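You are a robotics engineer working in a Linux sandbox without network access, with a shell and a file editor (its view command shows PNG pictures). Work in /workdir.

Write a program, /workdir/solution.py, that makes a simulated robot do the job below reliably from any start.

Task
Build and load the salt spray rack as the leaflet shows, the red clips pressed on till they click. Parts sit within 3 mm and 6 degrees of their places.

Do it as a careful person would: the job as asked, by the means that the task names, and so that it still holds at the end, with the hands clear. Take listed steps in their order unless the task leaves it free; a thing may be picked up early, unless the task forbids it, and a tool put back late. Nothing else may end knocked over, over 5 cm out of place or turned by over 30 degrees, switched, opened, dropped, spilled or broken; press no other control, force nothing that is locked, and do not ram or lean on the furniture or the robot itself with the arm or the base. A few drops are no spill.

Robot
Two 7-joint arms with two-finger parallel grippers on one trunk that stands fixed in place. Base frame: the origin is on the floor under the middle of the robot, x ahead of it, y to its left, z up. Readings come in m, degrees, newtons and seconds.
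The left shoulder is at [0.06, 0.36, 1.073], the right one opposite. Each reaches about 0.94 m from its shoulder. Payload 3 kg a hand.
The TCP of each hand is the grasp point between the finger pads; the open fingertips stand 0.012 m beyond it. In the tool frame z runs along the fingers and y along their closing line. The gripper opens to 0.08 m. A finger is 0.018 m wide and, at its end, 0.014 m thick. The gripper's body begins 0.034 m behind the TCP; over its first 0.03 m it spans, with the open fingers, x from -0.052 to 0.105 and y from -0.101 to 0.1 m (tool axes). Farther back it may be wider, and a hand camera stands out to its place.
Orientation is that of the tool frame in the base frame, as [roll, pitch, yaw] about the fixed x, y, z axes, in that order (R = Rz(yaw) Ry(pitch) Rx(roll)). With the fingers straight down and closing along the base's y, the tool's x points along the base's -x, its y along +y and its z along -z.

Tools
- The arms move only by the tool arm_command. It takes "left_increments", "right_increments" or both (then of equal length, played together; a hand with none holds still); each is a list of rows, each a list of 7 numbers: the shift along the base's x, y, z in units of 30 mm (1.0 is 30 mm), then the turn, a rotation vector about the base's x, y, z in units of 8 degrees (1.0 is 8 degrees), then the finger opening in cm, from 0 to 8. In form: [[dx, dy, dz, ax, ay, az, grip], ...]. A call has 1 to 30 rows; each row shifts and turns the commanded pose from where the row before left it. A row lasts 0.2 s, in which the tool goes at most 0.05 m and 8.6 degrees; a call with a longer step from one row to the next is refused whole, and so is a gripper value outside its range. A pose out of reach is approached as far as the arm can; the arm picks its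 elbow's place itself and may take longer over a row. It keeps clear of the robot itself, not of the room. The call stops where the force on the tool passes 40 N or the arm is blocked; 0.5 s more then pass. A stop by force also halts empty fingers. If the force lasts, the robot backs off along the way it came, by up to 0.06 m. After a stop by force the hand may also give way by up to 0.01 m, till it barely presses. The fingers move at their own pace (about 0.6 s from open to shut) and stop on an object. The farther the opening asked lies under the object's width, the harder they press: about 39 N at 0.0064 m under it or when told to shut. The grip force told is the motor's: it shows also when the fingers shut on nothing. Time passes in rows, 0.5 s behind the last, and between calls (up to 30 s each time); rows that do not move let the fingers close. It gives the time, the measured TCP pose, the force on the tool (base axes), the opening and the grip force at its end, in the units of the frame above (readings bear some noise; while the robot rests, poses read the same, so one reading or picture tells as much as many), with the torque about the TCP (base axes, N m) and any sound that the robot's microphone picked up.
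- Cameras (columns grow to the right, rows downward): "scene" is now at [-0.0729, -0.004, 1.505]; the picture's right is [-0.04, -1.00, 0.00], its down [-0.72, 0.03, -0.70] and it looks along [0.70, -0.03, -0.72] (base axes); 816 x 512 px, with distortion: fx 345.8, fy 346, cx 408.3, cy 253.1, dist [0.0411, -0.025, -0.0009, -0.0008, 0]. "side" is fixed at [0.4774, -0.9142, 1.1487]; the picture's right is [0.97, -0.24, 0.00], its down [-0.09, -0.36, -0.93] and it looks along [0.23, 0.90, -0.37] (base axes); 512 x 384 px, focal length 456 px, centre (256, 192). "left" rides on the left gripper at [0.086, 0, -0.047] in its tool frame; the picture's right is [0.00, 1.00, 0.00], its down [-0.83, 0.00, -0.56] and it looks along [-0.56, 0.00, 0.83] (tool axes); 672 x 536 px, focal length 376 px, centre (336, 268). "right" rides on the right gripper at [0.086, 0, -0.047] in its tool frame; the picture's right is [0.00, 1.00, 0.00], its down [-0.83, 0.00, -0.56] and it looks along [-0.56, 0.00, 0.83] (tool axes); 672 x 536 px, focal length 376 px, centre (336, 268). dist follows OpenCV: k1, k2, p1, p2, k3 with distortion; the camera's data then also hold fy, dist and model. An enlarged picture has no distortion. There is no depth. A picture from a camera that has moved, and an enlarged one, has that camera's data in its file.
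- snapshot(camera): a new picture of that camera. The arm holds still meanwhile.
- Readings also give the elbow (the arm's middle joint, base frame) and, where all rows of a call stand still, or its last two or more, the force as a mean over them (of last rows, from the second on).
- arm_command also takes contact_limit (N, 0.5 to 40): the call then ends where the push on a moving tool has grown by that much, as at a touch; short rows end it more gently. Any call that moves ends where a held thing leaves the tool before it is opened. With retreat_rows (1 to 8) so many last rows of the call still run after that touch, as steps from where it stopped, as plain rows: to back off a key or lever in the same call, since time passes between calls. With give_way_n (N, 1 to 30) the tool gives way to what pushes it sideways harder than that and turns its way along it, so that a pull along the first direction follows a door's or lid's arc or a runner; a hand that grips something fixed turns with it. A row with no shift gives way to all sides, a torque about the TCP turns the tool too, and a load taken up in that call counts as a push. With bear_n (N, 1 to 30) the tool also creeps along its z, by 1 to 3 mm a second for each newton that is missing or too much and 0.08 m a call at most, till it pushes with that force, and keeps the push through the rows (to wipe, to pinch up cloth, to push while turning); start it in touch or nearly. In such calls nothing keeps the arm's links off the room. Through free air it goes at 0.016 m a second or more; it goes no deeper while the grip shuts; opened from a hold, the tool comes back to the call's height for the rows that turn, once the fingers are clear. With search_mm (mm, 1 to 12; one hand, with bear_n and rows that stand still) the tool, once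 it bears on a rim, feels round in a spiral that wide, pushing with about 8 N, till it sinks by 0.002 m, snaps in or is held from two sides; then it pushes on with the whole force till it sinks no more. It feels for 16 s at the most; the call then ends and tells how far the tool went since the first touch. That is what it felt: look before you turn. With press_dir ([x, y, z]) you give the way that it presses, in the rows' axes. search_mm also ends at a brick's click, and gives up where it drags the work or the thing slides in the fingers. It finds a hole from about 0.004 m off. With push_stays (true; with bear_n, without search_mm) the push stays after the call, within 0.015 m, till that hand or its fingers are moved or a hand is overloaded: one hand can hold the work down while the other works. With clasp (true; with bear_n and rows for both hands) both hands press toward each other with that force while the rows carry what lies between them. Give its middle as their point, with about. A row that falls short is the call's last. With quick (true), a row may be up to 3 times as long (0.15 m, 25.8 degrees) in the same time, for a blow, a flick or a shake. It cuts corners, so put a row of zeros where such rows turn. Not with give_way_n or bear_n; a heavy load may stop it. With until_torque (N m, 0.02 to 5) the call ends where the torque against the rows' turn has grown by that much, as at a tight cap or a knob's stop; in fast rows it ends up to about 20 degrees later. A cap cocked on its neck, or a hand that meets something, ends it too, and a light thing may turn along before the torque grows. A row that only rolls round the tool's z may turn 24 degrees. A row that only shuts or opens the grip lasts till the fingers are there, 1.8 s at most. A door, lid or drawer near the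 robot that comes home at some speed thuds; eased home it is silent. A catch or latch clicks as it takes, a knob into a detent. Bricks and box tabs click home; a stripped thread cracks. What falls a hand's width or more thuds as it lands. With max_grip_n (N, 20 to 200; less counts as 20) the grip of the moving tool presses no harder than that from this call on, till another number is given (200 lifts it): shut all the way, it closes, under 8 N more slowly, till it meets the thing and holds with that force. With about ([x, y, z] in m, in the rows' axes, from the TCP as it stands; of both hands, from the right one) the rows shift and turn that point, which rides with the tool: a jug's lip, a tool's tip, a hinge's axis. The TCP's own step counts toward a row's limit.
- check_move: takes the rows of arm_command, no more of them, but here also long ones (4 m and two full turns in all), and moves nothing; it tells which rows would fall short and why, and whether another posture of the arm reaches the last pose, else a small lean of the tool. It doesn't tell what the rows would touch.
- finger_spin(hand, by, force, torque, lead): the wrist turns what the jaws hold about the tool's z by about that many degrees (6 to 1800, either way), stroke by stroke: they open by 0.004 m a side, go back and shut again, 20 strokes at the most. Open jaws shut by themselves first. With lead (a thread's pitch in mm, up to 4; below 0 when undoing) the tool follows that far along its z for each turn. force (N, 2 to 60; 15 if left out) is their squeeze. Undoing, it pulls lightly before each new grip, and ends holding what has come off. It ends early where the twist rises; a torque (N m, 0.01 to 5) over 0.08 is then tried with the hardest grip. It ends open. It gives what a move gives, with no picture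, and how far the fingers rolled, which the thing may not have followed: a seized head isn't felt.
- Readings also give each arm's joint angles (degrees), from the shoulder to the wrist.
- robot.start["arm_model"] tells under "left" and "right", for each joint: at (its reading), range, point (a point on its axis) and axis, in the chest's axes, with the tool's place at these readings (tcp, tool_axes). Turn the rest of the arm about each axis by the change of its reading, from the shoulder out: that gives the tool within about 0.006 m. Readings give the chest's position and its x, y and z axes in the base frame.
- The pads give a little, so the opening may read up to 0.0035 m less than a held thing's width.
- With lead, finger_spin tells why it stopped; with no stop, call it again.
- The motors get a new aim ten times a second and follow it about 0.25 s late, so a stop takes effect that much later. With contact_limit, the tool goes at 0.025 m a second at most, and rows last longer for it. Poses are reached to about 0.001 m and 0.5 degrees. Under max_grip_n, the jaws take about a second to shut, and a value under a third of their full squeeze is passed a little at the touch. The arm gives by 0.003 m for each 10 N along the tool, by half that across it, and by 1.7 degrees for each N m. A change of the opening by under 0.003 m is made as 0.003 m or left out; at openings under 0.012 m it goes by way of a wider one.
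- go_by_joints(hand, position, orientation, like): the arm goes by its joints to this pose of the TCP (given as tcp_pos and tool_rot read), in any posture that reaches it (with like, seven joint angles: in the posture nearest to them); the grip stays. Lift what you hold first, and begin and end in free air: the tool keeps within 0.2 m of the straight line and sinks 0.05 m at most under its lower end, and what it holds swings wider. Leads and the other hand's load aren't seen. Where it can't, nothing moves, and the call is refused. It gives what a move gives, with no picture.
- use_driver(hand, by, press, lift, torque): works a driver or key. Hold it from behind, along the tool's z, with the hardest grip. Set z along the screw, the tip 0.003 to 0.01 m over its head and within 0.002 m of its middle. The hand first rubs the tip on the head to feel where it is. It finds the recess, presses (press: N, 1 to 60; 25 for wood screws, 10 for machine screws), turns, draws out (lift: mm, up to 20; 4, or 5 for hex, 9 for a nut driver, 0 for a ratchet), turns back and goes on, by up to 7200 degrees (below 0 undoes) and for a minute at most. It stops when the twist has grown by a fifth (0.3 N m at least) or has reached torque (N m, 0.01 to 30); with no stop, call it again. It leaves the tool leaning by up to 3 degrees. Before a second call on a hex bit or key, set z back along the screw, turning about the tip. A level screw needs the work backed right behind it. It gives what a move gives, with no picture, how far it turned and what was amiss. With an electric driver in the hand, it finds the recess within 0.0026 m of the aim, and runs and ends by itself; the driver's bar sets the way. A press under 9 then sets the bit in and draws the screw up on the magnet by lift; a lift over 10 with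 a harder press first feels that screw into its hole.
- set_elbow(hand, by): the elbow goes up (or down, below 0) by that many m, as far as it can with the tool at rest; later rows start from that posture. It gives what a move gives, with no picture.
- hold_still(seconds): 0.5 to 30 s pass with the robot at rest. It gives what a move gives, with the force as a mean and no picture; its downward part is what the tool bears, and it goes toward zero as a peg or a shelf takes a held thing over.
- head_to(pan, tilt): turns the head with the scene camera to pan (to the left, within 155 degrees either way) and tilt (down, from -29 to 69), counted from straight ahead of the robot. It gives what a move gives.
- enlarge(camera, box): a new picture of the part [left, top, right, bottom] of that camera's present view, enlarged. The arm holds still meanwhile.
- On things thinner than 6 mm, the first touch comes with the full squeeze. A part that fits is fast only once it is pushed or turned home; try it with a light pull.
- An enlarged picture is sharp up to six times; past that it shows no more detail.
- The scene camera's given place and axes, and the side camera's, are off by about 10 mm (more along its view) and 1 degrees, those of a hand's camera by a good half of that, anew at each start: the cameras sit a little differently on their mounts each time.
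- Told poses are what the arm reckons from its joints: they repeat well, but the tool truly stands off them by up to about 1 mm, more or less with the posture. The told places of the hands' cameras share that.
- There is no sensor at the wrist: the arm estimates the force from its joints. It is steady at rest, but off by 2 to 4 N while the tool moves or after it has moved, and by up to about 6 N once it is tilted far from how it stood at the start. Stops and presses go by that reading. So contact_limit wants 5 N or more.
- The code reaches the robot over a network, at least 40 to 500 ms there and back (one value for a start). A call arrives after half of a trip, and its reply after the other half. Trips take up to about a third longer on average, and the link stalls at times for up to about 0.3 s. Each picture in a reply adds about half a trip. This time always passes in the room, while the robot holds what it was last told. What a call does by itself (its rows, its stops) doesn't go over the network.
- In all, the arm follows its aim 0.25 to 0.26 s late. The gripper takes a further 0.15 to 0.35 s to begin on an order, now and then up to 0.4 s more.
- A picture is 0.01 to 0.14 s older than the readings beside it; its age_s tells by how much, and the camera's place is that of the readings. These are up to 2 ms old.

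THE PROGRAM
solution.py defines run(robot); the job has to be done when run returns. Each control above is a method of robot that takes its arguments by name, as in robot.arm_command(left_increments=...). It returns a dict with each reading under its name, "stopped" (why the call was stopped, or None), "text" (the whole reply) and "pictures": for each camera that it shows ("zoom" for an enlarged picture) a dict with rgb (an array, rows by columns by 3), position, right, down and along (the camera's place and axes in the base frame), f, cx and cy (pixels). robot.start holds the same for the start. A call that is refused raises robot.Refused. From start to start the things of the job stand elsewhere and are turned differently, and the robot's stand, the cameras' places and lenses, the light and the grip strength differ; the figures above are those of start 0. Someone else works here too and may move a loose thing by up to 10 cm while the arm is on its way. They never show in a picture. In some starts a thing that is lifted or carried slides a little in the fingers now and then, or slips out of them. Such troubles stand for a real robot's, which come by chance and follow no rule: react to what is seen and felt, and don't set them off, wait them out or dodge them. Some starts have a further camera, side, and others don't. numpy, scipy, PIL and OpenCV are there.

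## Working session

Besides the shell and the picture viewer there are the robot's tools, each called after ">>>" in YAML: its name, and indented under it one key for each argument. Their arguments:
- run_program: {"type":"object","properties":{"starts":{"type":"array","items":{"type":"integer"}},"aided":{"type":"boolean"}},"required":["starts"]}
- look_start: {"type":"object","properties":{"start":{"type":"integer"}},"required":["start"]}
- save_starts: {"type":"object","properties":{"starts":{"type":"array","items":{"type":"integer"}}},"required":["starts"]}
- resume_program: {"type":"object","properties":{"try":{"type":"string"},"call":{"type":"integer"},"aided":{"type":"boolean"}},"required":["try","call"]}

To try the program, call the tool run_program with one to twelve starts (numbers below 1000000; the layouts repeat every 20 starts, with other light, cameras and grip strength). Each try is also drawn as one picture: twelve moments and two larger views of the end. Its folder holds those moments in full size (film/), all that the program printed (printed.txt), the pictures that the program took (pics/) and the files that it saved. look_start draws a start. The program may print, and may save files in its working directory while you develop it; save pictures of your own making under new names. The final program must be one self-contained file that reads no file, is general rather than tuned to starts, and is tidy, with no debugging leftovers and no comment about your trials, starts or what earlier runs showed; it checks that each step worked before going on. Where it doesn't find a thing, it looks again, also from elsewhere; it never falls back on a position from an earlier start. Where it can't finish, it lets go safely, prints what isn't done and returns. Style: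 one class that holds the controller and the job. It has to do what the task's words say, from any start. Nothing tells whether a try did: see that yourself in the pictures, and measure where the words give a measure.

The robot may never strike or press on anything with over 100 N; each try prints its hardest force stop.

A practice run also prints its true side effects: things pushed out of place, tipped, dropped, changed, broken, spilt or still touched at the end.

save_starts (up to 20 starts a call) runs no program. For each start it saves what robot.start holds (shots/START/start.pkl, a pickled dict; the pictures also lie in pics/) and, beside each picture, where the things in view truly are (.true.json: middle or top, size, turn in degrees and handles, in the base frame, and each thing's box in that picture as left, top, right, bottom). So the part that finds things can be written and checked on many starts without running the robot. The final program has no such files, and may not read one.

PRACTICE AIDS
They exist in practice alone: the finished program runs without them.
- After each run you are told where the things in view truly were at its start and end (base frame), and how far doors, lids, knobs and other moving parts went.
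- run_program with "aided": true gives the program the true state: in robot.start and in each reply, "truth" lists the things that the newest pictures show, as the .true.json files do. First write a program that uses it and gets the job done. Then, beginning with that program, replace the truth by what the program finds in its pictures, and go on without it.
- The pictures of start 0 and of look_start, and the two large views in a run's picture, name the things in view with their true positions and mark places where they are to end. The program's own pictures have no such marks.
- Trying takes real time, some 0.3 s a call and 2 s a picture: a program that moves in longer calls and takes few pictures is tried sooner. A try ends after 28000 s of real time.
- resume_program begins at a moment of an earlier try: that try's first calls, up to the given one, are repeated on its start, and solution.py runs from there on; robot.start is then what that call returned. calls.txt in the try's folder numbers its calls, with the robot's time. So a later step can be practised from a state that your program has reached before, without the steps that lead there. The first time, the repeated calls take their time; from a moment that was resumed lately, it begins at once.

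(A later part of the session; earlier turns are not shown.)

```bash
cd /workdir; cat src/k_robot.py | sed -n 1,420p
```

```text
# ---------------------------------------------------------------------------------------------
# The controller and the job
# ---------------------------------------------------------------------------------------------

BENCH_HEIGHT = 0.74
SURE, LIKELY = 0.62, 0.52
AT_EASE = turn(Z, -60) @ DOWN
ARM_STIFFNESS = 1500
ROW_UNITS = np.repeat([0.03, 8 * DEG], 3)
BAR_SHIFTS = np.array([1.2 * Y, -1.2 * Y, 2.4 * Y, -2.4 * Y, 1.5 * X, -1.5 * X]) * MM


class Setback(Exception):
    """A move did not work out, and may be tried again."""


class Stuck(Exception):
    """The job cannot go on."""


def raised(where, height, axis=Z):
    return pose(axis * height) @ where


def is_in_place(kind, where, meant):
    middle, spin = (kind.shape.low + kind.shape.high) / 2, between(meant, where)[3:]
    spin = np.cross(spin, meant[:3, 2]) if kind.twins is ROUND else spin
    return norm((carry(where, middle) - carry(meant, middle)) / (1, 1, 1.25)) < 3.6 * MM and norm(spin) < 5 * DEG


def is_easy(move):
    return move is not None and move.cost < 45


def frees(drag):
    """Whether a part can be taken after a drag."""
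    return drag is not None and drag.cost < OUT_OF_GRASP


class RackBuilder:
    def __init__(self, robot):
        self.robot, self.state = robot, robot.start
        chest = pose(self.state["chest position"], np.array(self.state["chest axes"]).T)
        self.arms = {hand: make_arm(self.state["arm_model"][hand], chest) for hand in HANDS}
        self.sizes = {name: np.array(p["rgb"].shape[1::-1]) for name, p in self.state["pictures"].items()}
        self.focals = {name: p["f"] for name, p in self.state["pictures"].items()}
        self.lenses, self.offsets = {}, {hand: np.zeros(6) for hand in HANDS}
        self.jaws = {hand: WIDE_OPEN for hand in HANDS}
        self.things, self.base, self.bench, self.homes = [], None, BENCH_HEIGHT, {}
        self.held, self.working, self.sounds = None, None, ""
        self.last_seen, self.mirages, self.snags, self.doubts = {}, [], [], []

    # -- Readings and motion --------------------------------------------------------------------

    def told(self, hand):
        axes = Rotation.from_euler("xyz", self.state[hand + "_tool_rot"], degrees=True).as_matrix()
        return pose(self.state[hand + "_tcp_pos"], axes)

    def tool(self, hand):
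        """The tool's pose, in agreement with the last picture of its camera."""
        return nudged(self.told(hand), self.offsets[hand])

    def joints(self, hand):
        return np.array(self.state[hand + "_joint angles"]) * DEG

    def opening(self, hand):
        return self.state[hand + "_opening"]

    def force(self, hand):
        return np.array(self.state[hand + "_wrist_force"])

    def drive(self, hand, tools, openings=None, **options):
        """Takes a hand through some poses, one a row. Tells whether nothing stopped it."""
        openings = [self.jaws[hand]] * len(tools) if openings is None else openings
        for first in range(0, len(tools), 30):
            chunk = np.array(tools[first:first + 30])
            steps = between(np.r_[[self.tool(hand)], chunk[:-1]], chunk) / ROW_UNITS
            steps /= np.maximum(1, np.maximum(norm(steps[:, :3]) / 1.6, norm(steps[:, 3:]) / 1.05))[:, None]
            rows = np.c_[steps, 100 * np.array(openings[first:first + 30])].round(6).tolist()
            self.state = self.robot.arm_command(**{hand + "_increments": rows}, **options)
            self.sounds += str(self.state.get("heard", ""))
            if self.state["stopped"]:
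                return False
        return True

    def line(self, start, goal, step):
        """Poses along a straight line, a step apart at most."""
        way = between(start, goal)
        count = int(max(norm(way[:3]) / step, norm(way[3:]) / (7.5 * DEG))) + 1
        return [nudged(start, way * (i + 1) / count) for i in range(count)]

    def slide(self, hand, goal, step, **options):
        return self.drive(hand, self.line(self.tool(hand), goal, step) + [goal], **options)

    def set_jaws(self, hand, opening, **options):
        self.jaws[hand] = opening
        self.drive(hand, [self.tool(hand)], **options)

    def twist_to(self, hand, tools, joints):
        """The turns about the vertical that get a hand to some poses, the way round that its joints go."""
        change = lean_and_twist(tools)[1] - lean_and_twist(self.tool(hand))[1]
        passed = forward(self.arms[hand], np.linspace(self.joints(hand), joints, 10).reshape(-1, 7))[0]
        twists = np.unwrap(lean_and_twist(passed)[1].reshape(10, -1), axis=0)
        return change + 2 * np.pi * np.round((twists[-1] - twists[0] - change) / (2 * np.pi))

    def hand_points(self, hand, opening):
        """Points of a hand and of what it holds, in its tool frame."""
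        points = np.r_[PALM_POINTS, finger_points(self.opening(hand)), finger_points(opening)]
        if self.held and self.held.hand == hand:
            points = np.r_[points, carry(self.held.pose, sparse(self.held.thing.shape.edges.at, 8 * MM))]
        return points

    def others(self, *some):
        """All known things but some, and but the one that is held."""
        return [t for t in self.things if not any(t is s for s in (*some, self.held and self.held.thing))]

    def room(self, *gone):
        return make_room(self.others(*gone), self.base.pose, self.snags)

    def route(self, hand, goal, opening):
        """Poses that lead from over a hand's place to over a goal: clear of all on the bench, within
        the arm's reach, with the wrist bent, and with a held part well inside the bench's edges."""
        arm, start, points = self.arms[hand], self.tool(hand), self.hand_points(hand, opening)
        heights = np.maximum(widened(height_map(self.others(), self.bench), 25), self.bench + 0.05)
        (lean, twist), end_lean = lean_and_twist(start), lean_and_twist(goal)[0]
        change, = self.twist_to(hand, goal[None], solve_arm(arm, goal[None])[0])
        shift, swing = goal[:3, 3] - start[:3, 3], end_lean - lean
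        count = int(max(norm(shift) / 0.03, (abs(change) + norm(swing)) / (8 * DEG))) + 2
        t, routes = np.linspace(0, 1, count + 1)[:, None], []
        for pull, righting in product((0, 0.03, 0.07, 0.12, 0.2, *(-0.04, -0.08, -0.12) * bool(self.held)),
                                      (0, min(norm(swing), 0.8))):
            at = start[:3, 3] + t * shift
            at += pull * (1 - np.abs(2 * t - 1) ** 3) * unit((arm.points[0] - at) * (1, 1, 0))
            route = tool_pose(at, (lean + t * swing) * (1 - 4 * righting * t * (1 - t)), twist + t[:, 0] * change)
            floor = at[:, 2] + 0.02 - headroom(heights, carry(route, points))
            floor = ndimage.maximum_filter1d(np.maximum(floor, at[:, 2]), 3)
            route[:, 2, 3] = (floor - 0.015 * np.abs(np.subtract.outer(*[np.arange(count + 1)] * 2))).max(1)
            joints, strain = solve_arm(arm, route[1:-1])
            risk = 0.1 + brink(self.base.pose, at[1:]) if self.held else np.ones(count)
            cost = np.isinf(strain).sum() + 0.02 * (joints[:, 5] < 10 * DEG).sum() + 0.001 * righting
            routes.append((cost + norm(np.diff(at, axis=0)) @ risk, route))
        return min(routes, key=lambda r: r[0])[1]

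    def miss(self, hand, goal):
        """How far a hand is from a pose; a turn counts by what it does 0.1 m from the pads."""
        return norm(between(self.tool(hand), goal) * (1, 1, 1, 0.1, 0.1, 0.1))

    def cross(self, hand, goal, opening=None):
        """Takes a hand straight up, across, where its fingers go to an opening, and straight down.
        Tells whether the arm has followed."""
        before, after = self.jaws[hand], self.jaws[hand] if opening is None else opening
        route = self.route(hand, goal, after)
        up = self.line(self.tool(hand), route[0], 0.03)
        across = [p for a, b in zip(route, route[1:]) for p in self.line(a, b, 0.04)]
        across += across[-1:] * max(1, 6 * (after != before) - len(across))
        self.jaws[hand] = after
        free = self.drive(hand, up + across, [before] * len(up) + [after] * len(across))
        if free and self.miss(hand, route[-1]) < 0.03 and self.miss(hand, goal) > 3 * MM:
            free = self.drive(hand, self.line(self.tool(hand), goal, 0.013) + [goal] * 2)
        if not free:
            raise Setback("the hand was stopped on its way")
        self.note("crossed", self.miss(hand, route[-1]), self.miss(hand, goal))
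        return self.miss(hand, goal) < 8 * MM

    def travel(self, hand, goal, opening=None):
        """Takes a hand to a goal, with the other one out of the way. An arm that is wound up, or
        does not get there, starts anew from its easiest posture."""
        if self.working != hand:
            self.withdraw(HANDS[hand == "left"])
        if self.working != hand or (np.abs(self.joints(hand)[[2, 4]]) > np.array([75, 115]) * DEG).any():
            self.unwind(hand)
        for _ in range(2):
            if self.cross(hand, goal, opening):
                return
            self.unwind(hand)
        self.snags.append(goal)
        raise Setback("the arm does not get there")

    def withdraw(self, hand):
        self.working, shoulder = hand, self.arms[hand].points[0]
        rest = pose(shoulder + (0.36, 0.25 * shoulder[1], 0)) @ AT_EASE
        if not self.cross(hand, rest):
            self.unwind(hand)
            self.cross(hand, rest)

    def unwind(self, hand):
        """Brings an arm forward, high over the bench, in its easiest posture."""
        self.working, ready = hand, pose(self.arms[hand].points[0] + (0.57, 0, -0.06)) @ AT_EASE
        rise = ready[2, 3] - self.tool(hand)[2, 3]
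        if rise > 0.02 and not self.slide(hand, raised(self.tool(hand), rise), 0.03):
            raise Setback("the hand was stopped on its way up")
        with suppress(self.robot.Refused):
            self.state = self.robot.go_by_joints(
                hand=hand, position=ready[:3, 3].tolist(),
                orientation=Rotation.from_matrix(ready[:3, :3]).as_euler("xyz", degrees=True).tolist(),
                like=(solve_arm(self.arms[hand], ready[None])[0][0] / DEG).tolist())

    # -- Looking --------------------------------------------------------------------------------

    def look(self, hand, points=None):
        """A view through a hand's camera, enlarged on some points if any are given."""
        lens, size = self.lenses[hand], self.sizes[hand]
        frame = np.r_[0, 0, size]
        if points is not None:
            whole = Record(camera=self.tool(hand) @ CAMERA @ lens.pose, f=self.focals[hand], centre=size / 2)
            pixels = project(whole, points)[0].clip(0, size)
            half = size / 2 * np.clip(((np.ptp(pixels, axis=0) + 90) / size).max(), 0.35, 1)
            middle = np.clip((pixels.min(0) + pixels.max(0)) / 2, half, size - half)
            frame = np.r_[middle - half, middle + half].round().astype(int)
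        view = make_view(self.robot.enlarge(camera=hand, box=frame.tolist())["pictures"]["zoom"], lens)
        self.offsets[hand] = between(self.told(hand), view.told @ inverse(CAMERA))
        view.fingers = [Record(shape=FINGER, pose=self.tool(hand) @ p) for p in finger_poses(self.opening(hand))]
        return view

    def viewpoints(self, hand, aim, distance, count, twist_apart=0):
        """Tool poses that show a point from well spread directions, in a handy order."""
        around, slope, roll = np.array(list(product(range(0, 360, 30), (8, 22, 36), range(0, 360, 30)))).T
        around = around + RANDOM.uniform(0, 30)
        eyes = pose(aim) @ turn(Z, around) @ turn(Y, slope) @ turn(Z, roll) @ pose(Z * distance) @ DOWN
        tools = eyes @ inverse(CAMERA)
        joints, cost = solve_arm(self.arms[hand], tools)
        twist = self.twist_to(hand, tools, joints) / DEG
        cost = cost + (norm(lean_and_twist(tools)[0]) / (35 * DEG)) ** 2 + np.abs(twist) / 150
        heights = widened(height_map(self.others(), self.bench + 0.06), 25)
        cost[headroom(heights, carry(tools, self.hand_points(hand, WIDE_OPEN))) < 0.02] = np.inf
        chosen = []
        while len(chosen) < count and np.isfinite(cost.min()):
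            chosen.append(cost.argmin())
            apart = norm(eyes[:, :3, 2] - eyes[chosen[-1], :3, 2]) / DEG
            cost += 8 * np.exp(-(apart / 28) ** 2) + twist_apart * np.exp(-((twist - twist[chosen[-1]]) / 60) ** 2)
        chosen.sort(key=lambda i: twist[i])
        return tools[chosen[::-1] if chosen and abs(twist[chosen[-1]]) < abs(twist[chosen[0]]) else chosen]

    def look_around(self, hand, aim, distance, count, points=None, twist_apart=0):
        views = []
        for tool in self.viewpoints(hand, aim, distance, count, twist_apart):
            try:
                self.travel(hand, tool, None if self.held else WIDE_OPEN)
            except Setback:
                self.recover()
            views.append(self.look(hand, points))
            if self.held:
                views[-1].fingers.append(Record(shape=self.held.thing.shape, pose=self.tool(hand) @ self.held.pose))
        return views

    def nearer_hand(self, point):
        return min(HANDS, key=lambda hand: norm(self.arms[hand].points[0] - point) - 0.03 * (hand == self.working))

    # -- Finding things -------------------------------------------------------------------------

    def find_mat(self):
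        """Roughly where the green mat lies, from the head's camera."""
        for pan in (None, 0, 40, -40):
            if pan is not None:
                self.state = self.robot.head_to(pan=pan, tilt=45)
            picture = self.robot.enlarge(camera="scene", box=[0, 0, *self.sizes["scene"].tolist()])["pictures"]["zoom"]
            view = make_view(picture, make_lens(np.median(picture["rgb"].reshape(-1, 3), 0)))
            pixels = np.argwhere(ndimage.binary_opening(tint(view, "green") > 0.5, iterations=2))[:, ::-1]
            rays = np.c_[(pixels - view.centre) / view.f, np.ones(len(pixels))] @ view.camera[:3, :3].T
            points = view.camera[:3, 3] + rays * (self.bench - view.camera[2, 3]) / rays[:, 2:].clip(max=-0.1)
            if len(points) > 300:
                points = points[norm(points - np.median(points, 0)) < 0.4]
                return np.percentile(points, (1, 99), 0).mean(0)
        raise Stuck("the mat is not in sight")

    def calibrate(self, hand, aim):
        """Views the base from all round, to learn its pose and how the hand's camera truly sits.
        Returns the base, the views, and the view of the finger pads."""
        for _ in range(3):
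            lens = self.lenses[hand] = make_lens(np.full(3, 150.0))
            views = self.look_around(hand, aim, 0.32, 4, twist_apart=6)
            pads = pad_view(views)
            guess = best_guess([clues(v, "grey", [], 4) for v in views], RACK_BASE, aim, self.bench)
            base = Record(kind=RACK_BASE, shape=BASE, pose=guess, seat=None)
            adjust(views, [base], (12, 8, 5, 3, 2, 1.3, 1), [pads])
            if support(views, BASE, base.pose) > 0.62 and support([pads], OPEN_PADS, np.eye(4)) > 0.68:
                plate = carry(base.pose, box((10, 70), 100, (PLATE, PLATE)) * MM)
                lens.grey = np.median(np.concatenate([pick(v.rgb, project(v, plate)[0]) for v in views]), 0)
                return base, views, pads
        raise Stuck("the base is not in sight")

    def side_of(self, hand):
        return carry(self.base.pose, (-0.03, 0.31 if hand == "left" else -0.31, 0))

    def survey(self):
        """Finds the base, calibrates both cameras on it, and finds all that stands around it."""
        aim, views, pad_views = self.find_mat(), [], []
        self.things = [Record(shape=shape([unseen]), pose=pose(aim), seat=None)
                       for unseen in (box((170, 450), 700, (0, 270)), box(600, 1200, (0, 80)))]
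        for hand in HANDS:
            self.base, near, pads = self.calibrate(hand, aim)
            aim, self.bench = self.base.pose[:3, 3], self.base.pose[2, 3]
            views += near + self.look_around(hand, self.side_of(hand), 0.38, 4)
            pad_views.append(pads)
        self.things = [self.base]
        for kind in BOARDS:
            self.find_fixture(kind, views)
        adjust(views, self.things, (5, 3, 2, 1.3, 1), pad_views)
        self.bench = self.base.pose[2, 3]
        self.homes = {board.kind.name: middle_of(board) for board in self.boards()}
        for kind in CLUTTER:
            self.find_fixture(kind, views)
        self.find_parts(PARTS, views)
        for kind in PARTS:
            if self.missing(kind):
                self.search(kind)

    def search(self, kind):
        """Looks for the missing parts of a kind: where one was last seen, then all over the bench."""
        aims = [self.side_of("left"), self.side_of("right"), self.base.pose[:3, 3]]
        aims = [(aim, 0.34, 4) for aim in (aims if any(kind is k for k in FRAME_PARTS) else aims[1:] + aims[:1])]
        if kind.name in self.last_seen:
            aim = np.r_[self.last_seen.pop(kind.name)[:2], self.bench + 0.02]
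            aims = [(aim, 0.27, 3)] + sorted(aims, key=lambda a: norm(a[0] - aim))
        for aim, distance, count in aims:
            views = self.look_around(self.nearer_hand(aim), aim, distance, count)
            self.recheck(views)
            self.find_parts([k for k in PARTS if k is kind or k.name in self.last_seen], views)
            if not self.missing(kind):
                return

    def recheck(self, views):
        """Checks the boards and the loose parts that some views show, as they may have been pushed."""
        for thing in self.boards() + self.loose():
            others = self.others(thing)
            if sum(len(seen_edges(view, thing.shape, thing.pose, others).at) for view in views) < 130:
                continue
            where, share = fit(views, thing.shape, thing.pose, 3 * MM, others, errors((2, 2, 0.2), (0.1, 0.1, 0.7)))
            self.note("recheck", thing, views[0], where, share)
            if not thing.kind.fixture:
                if share < 0.42:
                    self.forget(thing, middle_of(thing))
            elif share > 0.6:
                thing.pose = where
            else:
                self.find_board(thing)

    def find_board(self, board):
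        views = self.look_around(self.nearer_hand(middle_of(board)), middle_of(board), 0.38, 3)
        self.things = self.others(board)
        self.find_fixture(board.kind, views)
        if self.missing(board.kind):
            self.things.append(board)

    def forget(self, thing, spot):
        self.things = [t for t in self.things if t is not thing]
        self.last_seen[thing.kind.name] = spot

    def of_kind(self, kind):
        return [t for t in self.things if t.kind is kind]

    def loose(self, kind=None):
        return [t for t in self.others() if t.seat is None and not t.kind.fixture and (kind is None or t.kind is kind)]

    def boards(self):
        return [board for kind in BOARDS for board in self.of_kind(kind)]

    def seated(self):
        return [t for t in self.things if t.seat is not None]

    def find_fixture(self, kind, views):
        """Searches some views for a board, or for one of the things that stand around."""
        evidence = [clues(v, kind.colour, [t for t in self.things if t.kind.blocks_view], 4) for v in views]
        score, best = 0, None
        for spot in islice(self.hot_spots(evidence, 0.012, 0.1), 9):
            where = best_guess(evidence, kind, spot, self.bench)
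            where = fit(views, kind.shape, where, 8 * MM, slack=LEVEL * 0.03 + 1e-4)[0]
            (colour,), (edges,) = likeness(evidence, kind.shape, where[None])
            overlap = (gaps(carry(where, kind.shape.skin), self.things, 0.01) < 5 * MM).mean()
            if colour > 0.1 and overlap < 0.4 and colour + edges > score:
                score, best = colour + edges, where
            if score > kind.sure:
                break
        if score > 0.7 * kind.sure:
            self.add(kind, best)

    def find_parts(self, kinds, views):
        """Searches some views for the parts of some kinds that are not known yet."""
        views, before = [without(v, self.things) for v in views], len(self.things)
        for kind in kinds:
            doubtful, known = [], len(self.things)
            masks = [t for t in self.things if t.kind.blocks_view]
            for score, where in chain(self.candidates(kind, views, masks),
                                      self.candidates(kind, views, [t for t in masks if t.kind.fixture])):
                doubtful.append((score, where))
                if score > SURE:
                    self.add(kind, where)
            for score, where in sorted(doubtful, key=lambda d: -d[0]):
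                if score > LIKELY and self.missing(kind) and self.is_free(kind, where, self.mirages):
                    self.add(kind, where)
            views = [without(v, self.things[known:]) for v in views]
        self.sort_finishes([t for t in self.things[before:] if t.shape is BOLT], views)

    def sort_finishes(self, bolts, views):
        """Deals the finishes out among some bolts by their colours."""
        kinds, shares = [bolt.kind for bolt in bolts], {}
        for kind in {k.name: k for k in kinds}.values():
            evidence = [clues(v, kind.colour, [], 1) for v in views]
            shares[kind.name] = likeness(evidence, BOLT, np.array([b.pose for b in bolts]))[0]
        if bolts:
            for kind, i in zip(kinds, linear_sum_assignment([-shares[k.name] for k in kinds])[1]):
                bolts[i].kind = kind

    def missing(self, kind):
        return kind.count - len(self.of_kind(kind))

    def is_free(self, kind, where, mirages=()):
        """Whether no known part already fills the room that a new one would take."""
        parts = [t for t in [*self.things, *mirages] if not t.kind.fixture]
        return (gaps(carry(where, kind.shape.skin), parts, 2 * MM) < MM).mean() < 0.3

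    def add(self, kind, where):
        if not kind.fixture:
            where = settled(kind, where, height_map([t for t in self.things if t.kind.fixture], self.bench))
        self.things.append(Record(kind=kind, shape=kind.shape, pose=where, seat=None))

    def hot_spots(self, evidence, step, apart):
        """Yields the places over the bench where the views agree best on a colour, outside known things."""
```

```bash
cd /workdir; cat src/k_robot.py | sed -n 420,930p
```

```text
        """Yields the places over the bench where the views agree best on a colour, outside known things."""
        cells = np.moveaxis(np.mgrid[-0.33:0.27:step, -0.66:0.66:step, 0.006:0.112:1.4 * step], 0, -1)
        grid = carry(self.base.pose, cells)
        heat = heat_map(evidence, grid)
        while heat.max() > 0.002:
            spot = grid.reshape(-1, 3)[heat.argmax()]
            known = gaps(spot, self.things, 0.01) < 3 * MM and step < 0.01
            heat[norm((grid - spot) * (1, 1, known)) < (0.012 if known else apart)] = 0
            if not known:
                yield spot

    def candidates(self, kind, views, masks):
        """Yields scored poses for a missing part: from the boards' places for it, then from the
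        pictures, outside some masking things."""
        if not self.missing(kind):
            return
        evidence, heights = [clues(v, kind.colour, masks, 1) for v in views], height_map(self.others(), self.bench)
        guesses = [t.pose @ home for k, board, home in HOMES for t in self.things if k is kind and t.shape is board]
        if len(kind.twins) > 4:
            floor = np.moveaxis(np.mgrid[-0.33:0.27:0.003, -0.66:0.66:0.003, 0:0.009:0.008], 0, -1)
            guesses = standing_guesses(evidence, kind.shape, carry(self.base.pose, floor))
        spots = islice(self.hot_spots(evidence, 0.006, 0.022), 14)
        for spot, guess in chain(((g[:3, 3], g) for g in guesses), ((s, None) for s in spots)):
            near = [c for c in evidence
                    if in_frame(c.view, project(c.view, spot)[0]) and norm(c.view.camera[:3, 3] - spot) < 0.55]
            if guess is None:
                guess = best_guess(near, kind, spot, self.bench)
            where, share = polish([c.view for c in near], kind, guess, self.things)
            points = carry(where, kind.shape.edges.at)
            unlikely = len(near) < 2 or headroom(heights, points) > 0.02 or points[:, 2].min() < self.bench - 5 * MM
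            if self.is_free(kind, where):
                yield share + min(likeness(near, kind.shape, where[None])[0][0] - 0.4, 0) - 0.15 * unlikely, where
            if not self.missing(kind):
                return

    # -- Close looks ----------------------------------------------------------------------------

    def confirm(self, hand, thing, least=0.58):
        """Measures a part from the hand over it, and forgets it if too few of its edges show."""
        view, others = self.look(hand, carry(thing.pose, thing.shape.corners)), self.others(thing)
        slack, about, before = errors((2, 2, 0.3), (1, 1, 4)), pose(middle_of(thing)), thing.pose
        where, share = fit([view], thing.shape, before, 3 * MM, others, slack, about)
        if share < 0.8:
            fits = [fit([view], thing.shape, start, 6 * MM, others, slack * (1 + LEVEL), about)
                    for start in (where, *(before @ other for other in thing.kind.lookalikes))]
            where, share = max([(where, share)] + [f for f in fits if f[1] > max(share + 0.1, 0.75)],
                               key=lambda f: f[1])
        self.note("confirm", thing, view, where, share)
        if share < least:
            self.mirages.append(thing)
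            self.forget(thing, before[:3, 3])
            raise Setback(f"the {thing.kind.name} is not where it was")
        thing.pose = where
        if distance(thing.shape, before, where) > 0.012:
            raise Setback(f"the {thing.kind.name} does not lie as was planned for")

    def has_lost_hold(self):
        return self.opening(self.held.hand) < self.held.width - 5 * MM

    def measure_held(self, view, *alternatives):
        """Measures how the held part sits between the pads. Tells whether it has slid there. No long
        slide is looked for where just a bolt's thread shows, as each turn of that could pass for its tip."""
        held, others = self.held, self.others()
        if self.has_lost_hold():
            raise Setback(f"the {held.thing.kind.name} slipped out")
        tool, form = self.tool(held.hand), held.thing.shape
        pads, before = tool @ PAD, tool @ held.pose
        fits = [fit([view], form, before, 3 * MM, others, errors((0.2, 0.2, 0.2), (1, 2, 1)), pads)]
        fits += [fit([view], form, tool @ other, 4 * MM, others, errors((0.4, 1.5, 0.4), (3, 2, 3)), pads)
                 for other in alternatives]
        where, share = max(fits, key=lambda f: f[1])
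        if share < 0.8 and not is_held_by_shank(held):
            where = after_slide(view, held.thing.kind, pads, before, where, others)
            share = support([view], form, where, others)
        self.note("held", held.thing, view, where, share, before)
        held.pose, held.share = inverse(tool) @ where, share
        view.fingers.append(Record(shape=form, pose=where))
        return distance(form, before, where) > 4 * MM

    def measure_rack(self, views):
        """Measures the base again with the frame on it. Tells whether it is still there."""
        frame = [self.base] + [t for t in self.seated() if any(t.kind is kind for kind in FRAME_PARTS)]
        form, others = assembly(frame, self.base.pose), self.others(*frame)
        where, share = fit(views, form, self.base.pose, 4 * MM, others, errors((1.5, 1.5, 0.5), (0.1, 0.1, 0.1)))
        in_sight = sum(len(seen_edges(view, form, where, others).at) for view in views) > 120
        if in_sight and share < 0.58:
            wider = fit(views, form, where, 9 * MM, others, errors((5, 5, 0.4), (0.1, 0.1, 2)))
            where, share = wider if wider[1] > share + 0.15 else (where, share)
        self.note("base", self.base, views[0], where, share)
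        self.move_rack(where)
        return share > 0.5 or not in_sight

    def move_rack(self, where):
        change, self.base.pose = where @ inverse(self.base.pose), where
        for thing in self.seated():
            thing.pose = change @ thing.pose

    def find_rack(self):
        """Looks for the base from several sides, in case it has been moved."""
        aim = self.base.pose[:3, 3]
        views = self.look_around(self.working, aim, 0.32, 3)
        others = self.others(self.base)
        guess = best_guess([clues(v, "grey", [], 4) for v in views], RACK_BASE, aim, self.bench)
        fits = [fit(views, BASE, start, 8 * MM, others, LEVEL * 0.02 + 1e-4) for start in (self.base.pose, guess)]
        self.move_rack(max(fits, key=lambda f: f[1])[0])

    def hosts(self, kind, seat):
        points = carry(self.base.pose @ seat, kind.shape.edges.at)
        return [t for t in self.seated() if t.kind is kind.host and gaps(points, [t], 0.01).min() < 4 * MM]

    def seat_pose(self, kind, seat):
        """Where a seat truly is: it goes along with the parts that it is in."""
        if seat is None:
            return None
        where, shifts = self.base.pose @ seat, []
        for host in self.hosts(kind, seat):
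            meant = self.base.pose @ host.seat
            mouth = carry(inverse(meant) @ where, kind.depth * Z).clip(host.shape.low, host.shape.high)
            shifts.append((carry(host.pose, mouth) - carry(meant, mouth)) * (1, 1, 0))
        return pose(np.mean(shifts, 0)) @ where if shifts else where

    def measure_seat(self, view, seat):
        """Measures the rack under the held part."""
        if not self.measure_rack([view]):
            self.find_rack()
            raise Setback("the base is not where it was")
        for host in self.hosts(self.held.thing.kind, seat):
            where, share = fit([view], host.shape, host.pose, 2 * MM, self.others(host),
                               errors((0.5, 0.5, 0.2), (0.3, 0.3, 0.3)))
            self.note("host", host, view, where, share)
            if share > 0.5:
                host.pose = where

    def measure_seated(self, thing, seat, views):
        """Measures a part at its seat. Tells whether it shows there."""
        meant, form, others = self.base.pose @ seat, thing.shape, self.others(thing)
        fits = [fit(views, form, thing.pose, 1.4 * MM, others, errors((0.2, 0.2, 0.1), (0.5, 0.5, 0.5))),
                fit(views, form, meant, 2.5 * MM, others, errors((0.3, 0.3, 0.1), (2, 2, 2))),
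                fit(views, form, meant, 5 * MM, others, errors((0.7, 0.7, 3), (3, 3, 8))),
                *(fit(views, form, meant @ perch, 2.5 * MM, others, errors((0.5, 0.5, 0.5), (0.5, 2, 0.5)))
                  for perch in thing.kind.perches)]
        thing.pose, share = max(fits, key=lambda f: f[1] + 0.08 * is_in_place(thing.kind, f[0], meant))
        self.note("sits", thing, views[0], thing.pose, share, meant)
        return share > 0.5

    def verify(self, thing, seat, views):
        """Checks a part at its seat, if need be again from other sides. If it is not in place, it
        counts as loose or as lost."""
        for again in (False, True):
            if again:
                views = self.look_around(self.working, middle_of(thing), 0.25, 3) or views
                self.measure_rack(views)
            shows = self.measure_seated(thing, seat, views)
            if shows and is_in_place(thing.kind, thing.pose, self.base.pose @ seat):
                thing.seat = seat
                return
        thing.seat = None
        if not shows:
            self.forget(thing, thing.pose[:3, 3])

    def note(self, *args):
        pass

    # -- Moving parts ---------------------------------------------------------------------------

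    def rise_over(self, thing, tool, opening):
        """How far a hand at a part has to rise for its fingers to be well over it."""
        top = carry(thing.pose, thing.shape.corners)[:, 2].max()
        return max(0.03, top + 0.015 - carry(tool, finger_points(opening))[:, 2].min())

    def reach_for(self, move):
        """Puts the open fingers round a part as planned."""
        hand, thing = move.hand, move.thing
        grip, rise = inverse(thing.pose) @ move.tool, self.rise_over(thing, move.tool, move.opening)
        self.travel(hand, raised(move.tool, rise), move.opening)
        self.confirm(hand, thing)
        goal = thing.pose @ grip
        self.drive(hand, self.line(self.tool(hand), raised(goal, rise - 8 * MM), 0.01)
                   + self.line(raised(goal, rise - 8 * MM), goal, 4 * MM) + [goal], contact_limit=7)
        if norm(between(self.tool(hand), goal)[:3]) > 2.5 * MM:
            self.forget(thing, thing.pose[:3, 3])
            raise Setback(f"the fingers met something beside the {thing.kind.name}")

    def draw_off(self, hand, thing, opening, axis=Z):
        """Opens the fingers and draws them off a part."""
        self.set_jaws(hand, opening)
        self.slide(hand, raised(self.tool(hand), self.rise_over(thing, self.tool(hand), opening), axis), 0.012)

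    def stroke(self, hand, tool, shift):
        """Presses the shut fingers down at a pose under the hand, and draws them along."""
        self.slide(hand, raised(tool, -3 * MM), 3 * MM, contact_limit=6)
        path = self.line(self.tool(hand), pose(shift) @ self.tool(hand), 6 * MM)
        self.drive(hand, [self.tool(hand)] * 3 + path, bear_n=8, press_dir=[0, 0, -1])
        self.slide(hand, raised(self.tool(hand), 0.04), 0.012)

    def drag(self, move):
        """Draws a part along the bench as planned."""
        self.travel(move.hand, raised(move.tool, 0.04), 0)
        self.confirm(move.hand, move.thing, 0.4)
        self.stroke(move.hand, move.tool, move.stroke)
        self.forget(move.thing, middle_of(move.thing) + move.stroke)

    def put_right(self, board):
        """Draws a board back to where it stood, if it has been pushed well away from there."""
        middle = middle_of(board)
        shift, hand = (self.homes[board.kind.name] - middle) * (1, 1, 0), self.nearer_hand(middle)
        if norm(shift) > 0.03:
            spots, tools = presses(self.arms[hand], self.room(board), board)
            if len(spots):
                tool = tools[np.argmin(100 * norm(spots - middle) + 5 * norm(lean_and_twist(tools)[0]))]
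                self.travel(hand, raised(tool, 0.025), 0)
                self.stroke(hand, tool, shift)
                self.find_board(board)

    def take(self, move):
        """Grips a part as planned and lifts it."""
        hand, thing, kind = move.hand, move.thing, move.thing.kind
        self.reach_for(move)
        self.set_jaws(hand, 0, max_grip_n=kind.squeeze)
        width, start = kind.grips.widths[move.grip], self.tool(hand)
        if not width - 4.5 * MM < self.opening(hand) < width + 3.5 * MM:
            self.set_jaws(hand, move.opening)
            self.forget(thing, thing.pose[:3, 3])
            raise Setback(f"the fingers did not close well on the {kind.name}")
        as_it_lay, pinch = inverse(start) @ thing.pose, kind.twins[move.twin] @ kind.grips.tools[move.grip]
        self.held = Record(hand=hand, thing=thing, seat=move.seat, grip=move.grip, width=width,
                           pose=squared(as_it_lay, pinch, 1), share=0, setbacks=0,
                           origin=Record(tool=start, opening=move.opening))
        clear = raised(start, 0.05)
        if not self.drive(hand, self.line(start, raised(start, 0.02), 5 * MM)
                          + self.line(raised(start, 0.02), clear, 0.015) + [clear] * 2):
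            raise Setback(f"the {kind.name} did not come up")
        self.measure_held(self.look(hand), *[squared(as_it_lay, pinch, share) for share in (0, 0.5) if move.give])

    def put(self):
        """Puts the held part into its seat, or else down on its way there."""
        held = self.held
        move = plan_putting(self.arms, self.room(), held, self.seat_pose(held.thing.kind, held.seat))
        self.note("put", move)
        if move is None:
            self.put_back()
            raise Setback(f"the {held.thing.kind.name} could go nowhere in that grip")
        (self.insert if move.seated else self.park)(move)

    def put_back(self):
        """Puts the held part down where it was taken."""
        hand, origin = self.held.hand, self.held.origin
        self.travel(hand, raised(origin.tool, 0.03))
        self.slide(hand, origin.tool, 2.5 * MM, contact_limit=6)
        self.let_go(origin.opening)

    def let_go(self, opening, axis=Z):
        hand, thing = self.held.hand, self.held.thing
        thing.pose, self.held = self.tool(hand) @ self.held.pose, None
        self.draw_off(hand, thing, opening, axis)

    def park(self, move):
        """Puts the held part down on the bench."""
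        held, hand = self.held, self.held.hand
        where = move.tool @ held.pose
        self.travel(hand, raised(move.tool, 0.02))
        if self.measure_held(self.look(hand)):
            raise Setback(f"the {held.thing.kind.name} slid in the fingers")
        goal = where @ inverse(held.pose)
        self.slide(hand, goal, 2.5 * MM, contact_limit=6)
        if self.tool(hand)[2, 3] > goal[2, 3] + (6 if held.setbacks < 3 else 25) * MM or self.has_lost_hold():
            raise Setback(f"the {held.thing.kind.name} did not get down to the bench")
        self.let_go(move.opening)
        held.thing.pose = move.goal

    def insert(self, move):
        """Puts the held part into its seat, and checks it there."""
        held, hand, thing, kind = self.held, self.held.hand, self.held.thing, self.held.thing.kind
        relation, axis = inverse(move.goal) @ move.tool @ held.pose, move.goal[:3, 2]
        depth = kind.depth - move.lift
        self.travel(hand, raised(move.tool, depth + 0.012, axis))
        view = self.look(hand)
        if self.measure_held(view) or not is_held_well(held):
            raise Setback(f"the {kind.name} slid in the fingers")
        self.measure_seat(view, held.seat)
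        goal = self.seat_pose(kind, held.seat) @ relation @ inverse(held.pose)
        if not self.slide(hand, raised(goal, depth + 4 * MM, axis), 2 * MM):
            raise Setback(f"the {kind.name} did not get to its seat")
        self.sounds, unloaded = "", self.force(hand)
        if self.work_in(goal, axis, depth) > 4.5 * MM and not self.clicked() or self.has_lost_hold():
            self.slide(hand, raised(self.tool(hand), depth + 0.01, axis), 5 * MM)
            raise Setback(f"the {kind.name} did not go in")
        if kind is CLIPS:
            self.press(hand)
        self.relax(hand, axis, unloaded)
        self.let_go(move.opening, axis)
        if is_held_by_shank(held):
            self.square_head(hand, thing, held.seat)
        if kind is CLIPS and not self.clicked():
            self.press_with_tips(hand, thing)
        view = self.look(hand)
        self.measure_rack([view])
        if kind is CLIPS and self.clicked():
            thing.seat, thing.pose = held.seat, self.base.pose @ held.seat
        else:
            self.verify(thing, held.seat, [view])
            if kind is CLIPS and thing.seat is not None:
                self.doubts.append("a clip is in place, but no click was heard")

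    def sink(self, goal, axis):
        """Lowers the held part along an axis to a goal's level, going along with what guides it
        aside. Returns by how much it stays short."""
        hand, before = self.held.hand, np.inf
        for _ in range(5):
            arrived = self.slide(hand, goal, 2.5 * MM, contact_limit=10)
            short = between(goal, self.tool(hand))[:3] @ axis
            self.note("inserted", short, between(self.tool(hand), goal))
            if arrived or not 1.5 * MM < short < before - 0.7 * MM or self.has_lost_hold():
                break
            goal, before = pose(self.tool(hand)[:3, 3] - short * axis, goal[:3, :3]), short
        return short

    def work_in(self, goal, axis, depth):
        """Gets the held part down into its seat, feeling for the mouth if it lands on the rim.
        Returns by how much it stays short."""
        hand, short = self.held.hand, self.sink(goal, axis)
        if self.held.thing.kind is BARS:
            for shift in BAR_SHIFTS @ self.base.pose[:3, :3].T:
                if short > 4.5 * MM and not self.has_lost_hold():
                    above = raised(goal, short + 3 * MM)
                    self.drive(hand, [raised(self.tool(hand), 3 * MM)] * 2 + [pose(shift) @ above] * 3)
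                    short = self.sink(pose(shift) @ goal, axis)
        elif short > max(depth - 3 * MM, 4.5 * MM) and not self.has_lost_hold():
            self.drive(hand, [self.tool(hand)] * 2, bear_n=9, search_mm=6 if self.held.setbacks else 4,
                       press_dir=(-axis).tolist())
            short = between(goal, self.tool(hand))[:3] @ axis
            self.note("inserted", short, between(self.tool(hand), goal))
        return short

    def square_head(self, hand, bolt, seat):
        """Turns the head of a bolt in its hole square to the rack, by closing the fingers on it."""
        bolt.pose, kind = self.seat_pose(bolt.kind, seat), bolt.kind
        options = rate(self.arms[hand], self.room(bolt), kind, kind.grips, kind.gives[:1], bolt.pose[None], 5 * MM)
        if move := cheapest(options, np.where(kind.grips.widths[options.grip] < HEAD_WIDTH * MM, np.inf, 0)):
            self.travel(hand, raised(move.tool, 0.03), move.opening)
            shows = self.measure_seated(bolt, seat, [self.look(hand)])
            if shows and self.slide(hand, move.tool, 4 * MM, contact_limit=7):
                self.set_jaws(hand, 0, max_grip_n=GENTLE_GRIP)
            self.draw_off(hand, bolt, move.opening)

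    def relax(self, hand, axis, unloaded):
        """Takes back what a hand still pushes along an axis."""
        push = (self.force(hand) - unloaded) @ axis
        if push > 4:
            self.slide(hand, raised(self.tool(hand), (push - 2) / ARM_STIFFNESS, axis), 4 * MM)

    def clicked(self):
        return "snap" in self.sounds or "click" in self.sounds

    def press(self, hand):
        """Presses straight down, harder each time, till there is a click."""
        for step, limit in ((2 * MM, dict(contact_limit=30)), (2 * MM, {}), (6 * MM, {})):
            if not self.clicked():
                self.slide(hand, raised(self.tool(hand), -0.04), step, **limit)

    def press_with_tips(self, hand, clip):
        """Presses on the middle of a clip with the shut fingers."""
        self.set_jaws(hand, 0)
        start, tips = self.tool(hand), carry(self.tool(hand), finger_points(0))
        tip = tips[tips[:, 2] < tips[:, 2].min() + MM].mean(0)
        self.slide(hand, pose(carry(clip.pose, (CLIP.high[2] + 3 * MM) * Z) - tip) @ start, 5 * MM)
        self.press(hand)
        self.slide(hand, raised(start, 0.02), 0.01)

    def recover(self):
        """Notes where the working hand has failed, lifts it, and gives up a part that it has lost."""
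        spot = self.tool(self.working)
        self.snags.append(spot)
        self.slide(self.working, raised(spot, 0.03), 0.01)
        if self.held and self.has_lost_hold():
            thing, self.held = self.held.thing, None
            self.forget(thing, spot[:3, 3])
        elif self.held:
            self.held.setbacks += 1

    # -- The job --------------------------------------------------------------------------------

    def open_seats(self, step):
        return [(kind, seat) for kind, seat in step if not any(t.seat is seat for t in self.things)]

    def plan(self, thing, seat, gone=()):
        """The way to take a part for a seat, or just to put it aside, were some things gone; or None."""
        move = plan_taking(self.arms, self.room(thing, *gone), thing, self.seat_pose(thing.kind, seat))
        return move and Record(seat=seat, act=self.take, **vars(move))

    def plan_aside(self, things):
        """An easy move that puts one of some parts aside, or None."""
        return next(filter(is_easy, (self.plan(thing, None) for thing in things)), None)

    def plan_easing(self, thing, seat):
        """For a part that is hard to take: a move that drags it to a better place, or that puts aside
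        a neighbour which is in the way of taking or dragging it; or None."""
        points = carry(thing.pose, thing.shape.edges.at)
        apart = [(gaps(points, [t], 0.12).min(), t) for t in self.loose() if t is not thing]
        neighbours = [t for gap, t in sorted(apart, key=lambda a: a[0]) if gap < 0.12]
        if neighbours and is_easy(self.plan(thing, seat, neighbours)):
            culprits = [t for t in neighbours if is_easy(self.plan(thing, seat, [t]))]
            if move := self.plan_aside(culprits or neighbours[:2]):
                return move
        move = plan_dragging(self.arms, self.room(thing), thing)
        if neighbours and not frees(move) and frees(plan_dragging(self.arms, self.room(thing, *neighbours), thing)):
            if aside := self.plan_aside(neighbours[:2]):
                return aside
        return move and Record(act=self.drag, **vars(move))

    def handiest(self, wishes):
        """The best move toward one of some wishes, each a part and its seat; or None."""
        best = None
        for thing, seat in wishes:
            if best and best.cost < 2 * REGRIP_COST and best.seat is not seat:
                break
            best = min(filter(None, (best, self.plan(thing, seat))), key=lambda move: move.cost, default=None)
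        if is_easy(best):
            return best
        for thing, seat in [(best.thing, best.seat)] if best else {id(wish[0]): wish for wish in wishes[::-1]}.values():
            move = self.plan_easing(thing, seat)
            if move and (not best or move.act != self.drag or self.is_worth_dragging(move)):
                return move
        return best

    def is_worth_dragging(self, move):
        thing = move.thing
        return thing.kind.twins is not ROUND and move.cost + 5 < taking_cost(self.arms, self.room(thing), thing)

    def is_on_base(self, thing):
        points = carry(inverse(self.base.pose) @ thing.pose, thing.shape.edges.at)
        return (np.abs(points[:, :2]) < BASE.high[:2]).all(1).any()

    def is_clear(self, kind, seat, thing):
        """Whether no loose part but one lies in or over a seat."""
        points = carry(self.base.pose @ seat, kind.shape.skin) + np.array([0, kind.depth + 0.01])[:, None, None] * Z
        return gaps(points, [t for t in self.loose() if t is not thing], 0.01).min() > 2 * MM

    def choose(self, seats):
        """Plans the next move: for a part that lies on the base, else for the handiest for some seats."""
        for kind in PARTS * 2:
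            lacking = any(kind is k for k, _ in seats) and not self.loose(kind)
            if self.missing(kind) and (lacking or kind.name in self.last_seen):
                self.search(kind)
        wishes = [(t, seat) for kind, seat in seats for t in self.loose(kind) if self.is_clear(kind, seat, t)]
        for thing in filter(self.is_on_base, self.loose()):
            own = sorted((wish for wish in wishes if wish[0] is thing),
                         key=lambda wish: norm((self.base.pose @ wish[1] - thing.pose)[:3, 3]))
            if move := self.handiest(own or [(thing, None)]):
                return move
        if move := self.handiest(wishes):
            return move
        raise Stuck(f"no {seats[0][0].name} can be found and taken")

    def do_step(self, step):
        """Fills the seats of one of the leaflet's steps."""
        self.snags = []
        for _ in range(4 * len(step) + 14):
            if not self.open_seats(step):
                return
            try:
                if not self.held:
                    move = self.choose(self.open_seats(step))
                    self.note("take", move)
                    move.act(move)
                if self.held:
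                    self.put()
            except (Setback, self.robot.Refused) as setback:
                self.note("setback", setback)
                self.recover()
        if self.open_seats(step):
            raise Stuck(f"a {self.open_seats(step)[0][0].name} does not go into its place")

    def inspect(self):
        """Looks the loaded rack over. Tells whether all its load is still in place."""
        middle = carry(self.base.pose, 0.05 * Z)
        views = self.look_around(self.nearer_hand(middle), middle, 0.3, 3)
        self.measure_rack(views)
        for thing in self.seated():
            if not any(thing.kind is kind for kind in FRAME_PARTS):
                self.verify(thing, thing.seat, views)
        return not any(map(self.open_seats, STEPS))

    def build(self):
        self.survey()
        for _ in range(3):
            for step in STEPS:
                self.do_step(step)
            for board in self.boards():
                self.put_right(board)
            if self.inspect():
                return
        raise Stuck("the parts do not stay in their places")

    def finish(self):
        """Puts down what is still held, and takes the hands away."""
        with suppress(Setback, self.robot.Refused):
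            if self.held:
                self.put_back()
        for hand in sorted(HANDS, key=lambda hand: hand != self.working):
            with suppress(Setback, self.robot.Refused):
                self.withdraw(hand)

    def report(self):
        undone = [kind.name for step in STEPS for kind, _ in self.open_seats(step)]
        print("Not in place: " + ", ".join(undone) if undone else "All parts are in place.")
        for doubt in self.doubts:
            print("Trouble:", doubt)
```

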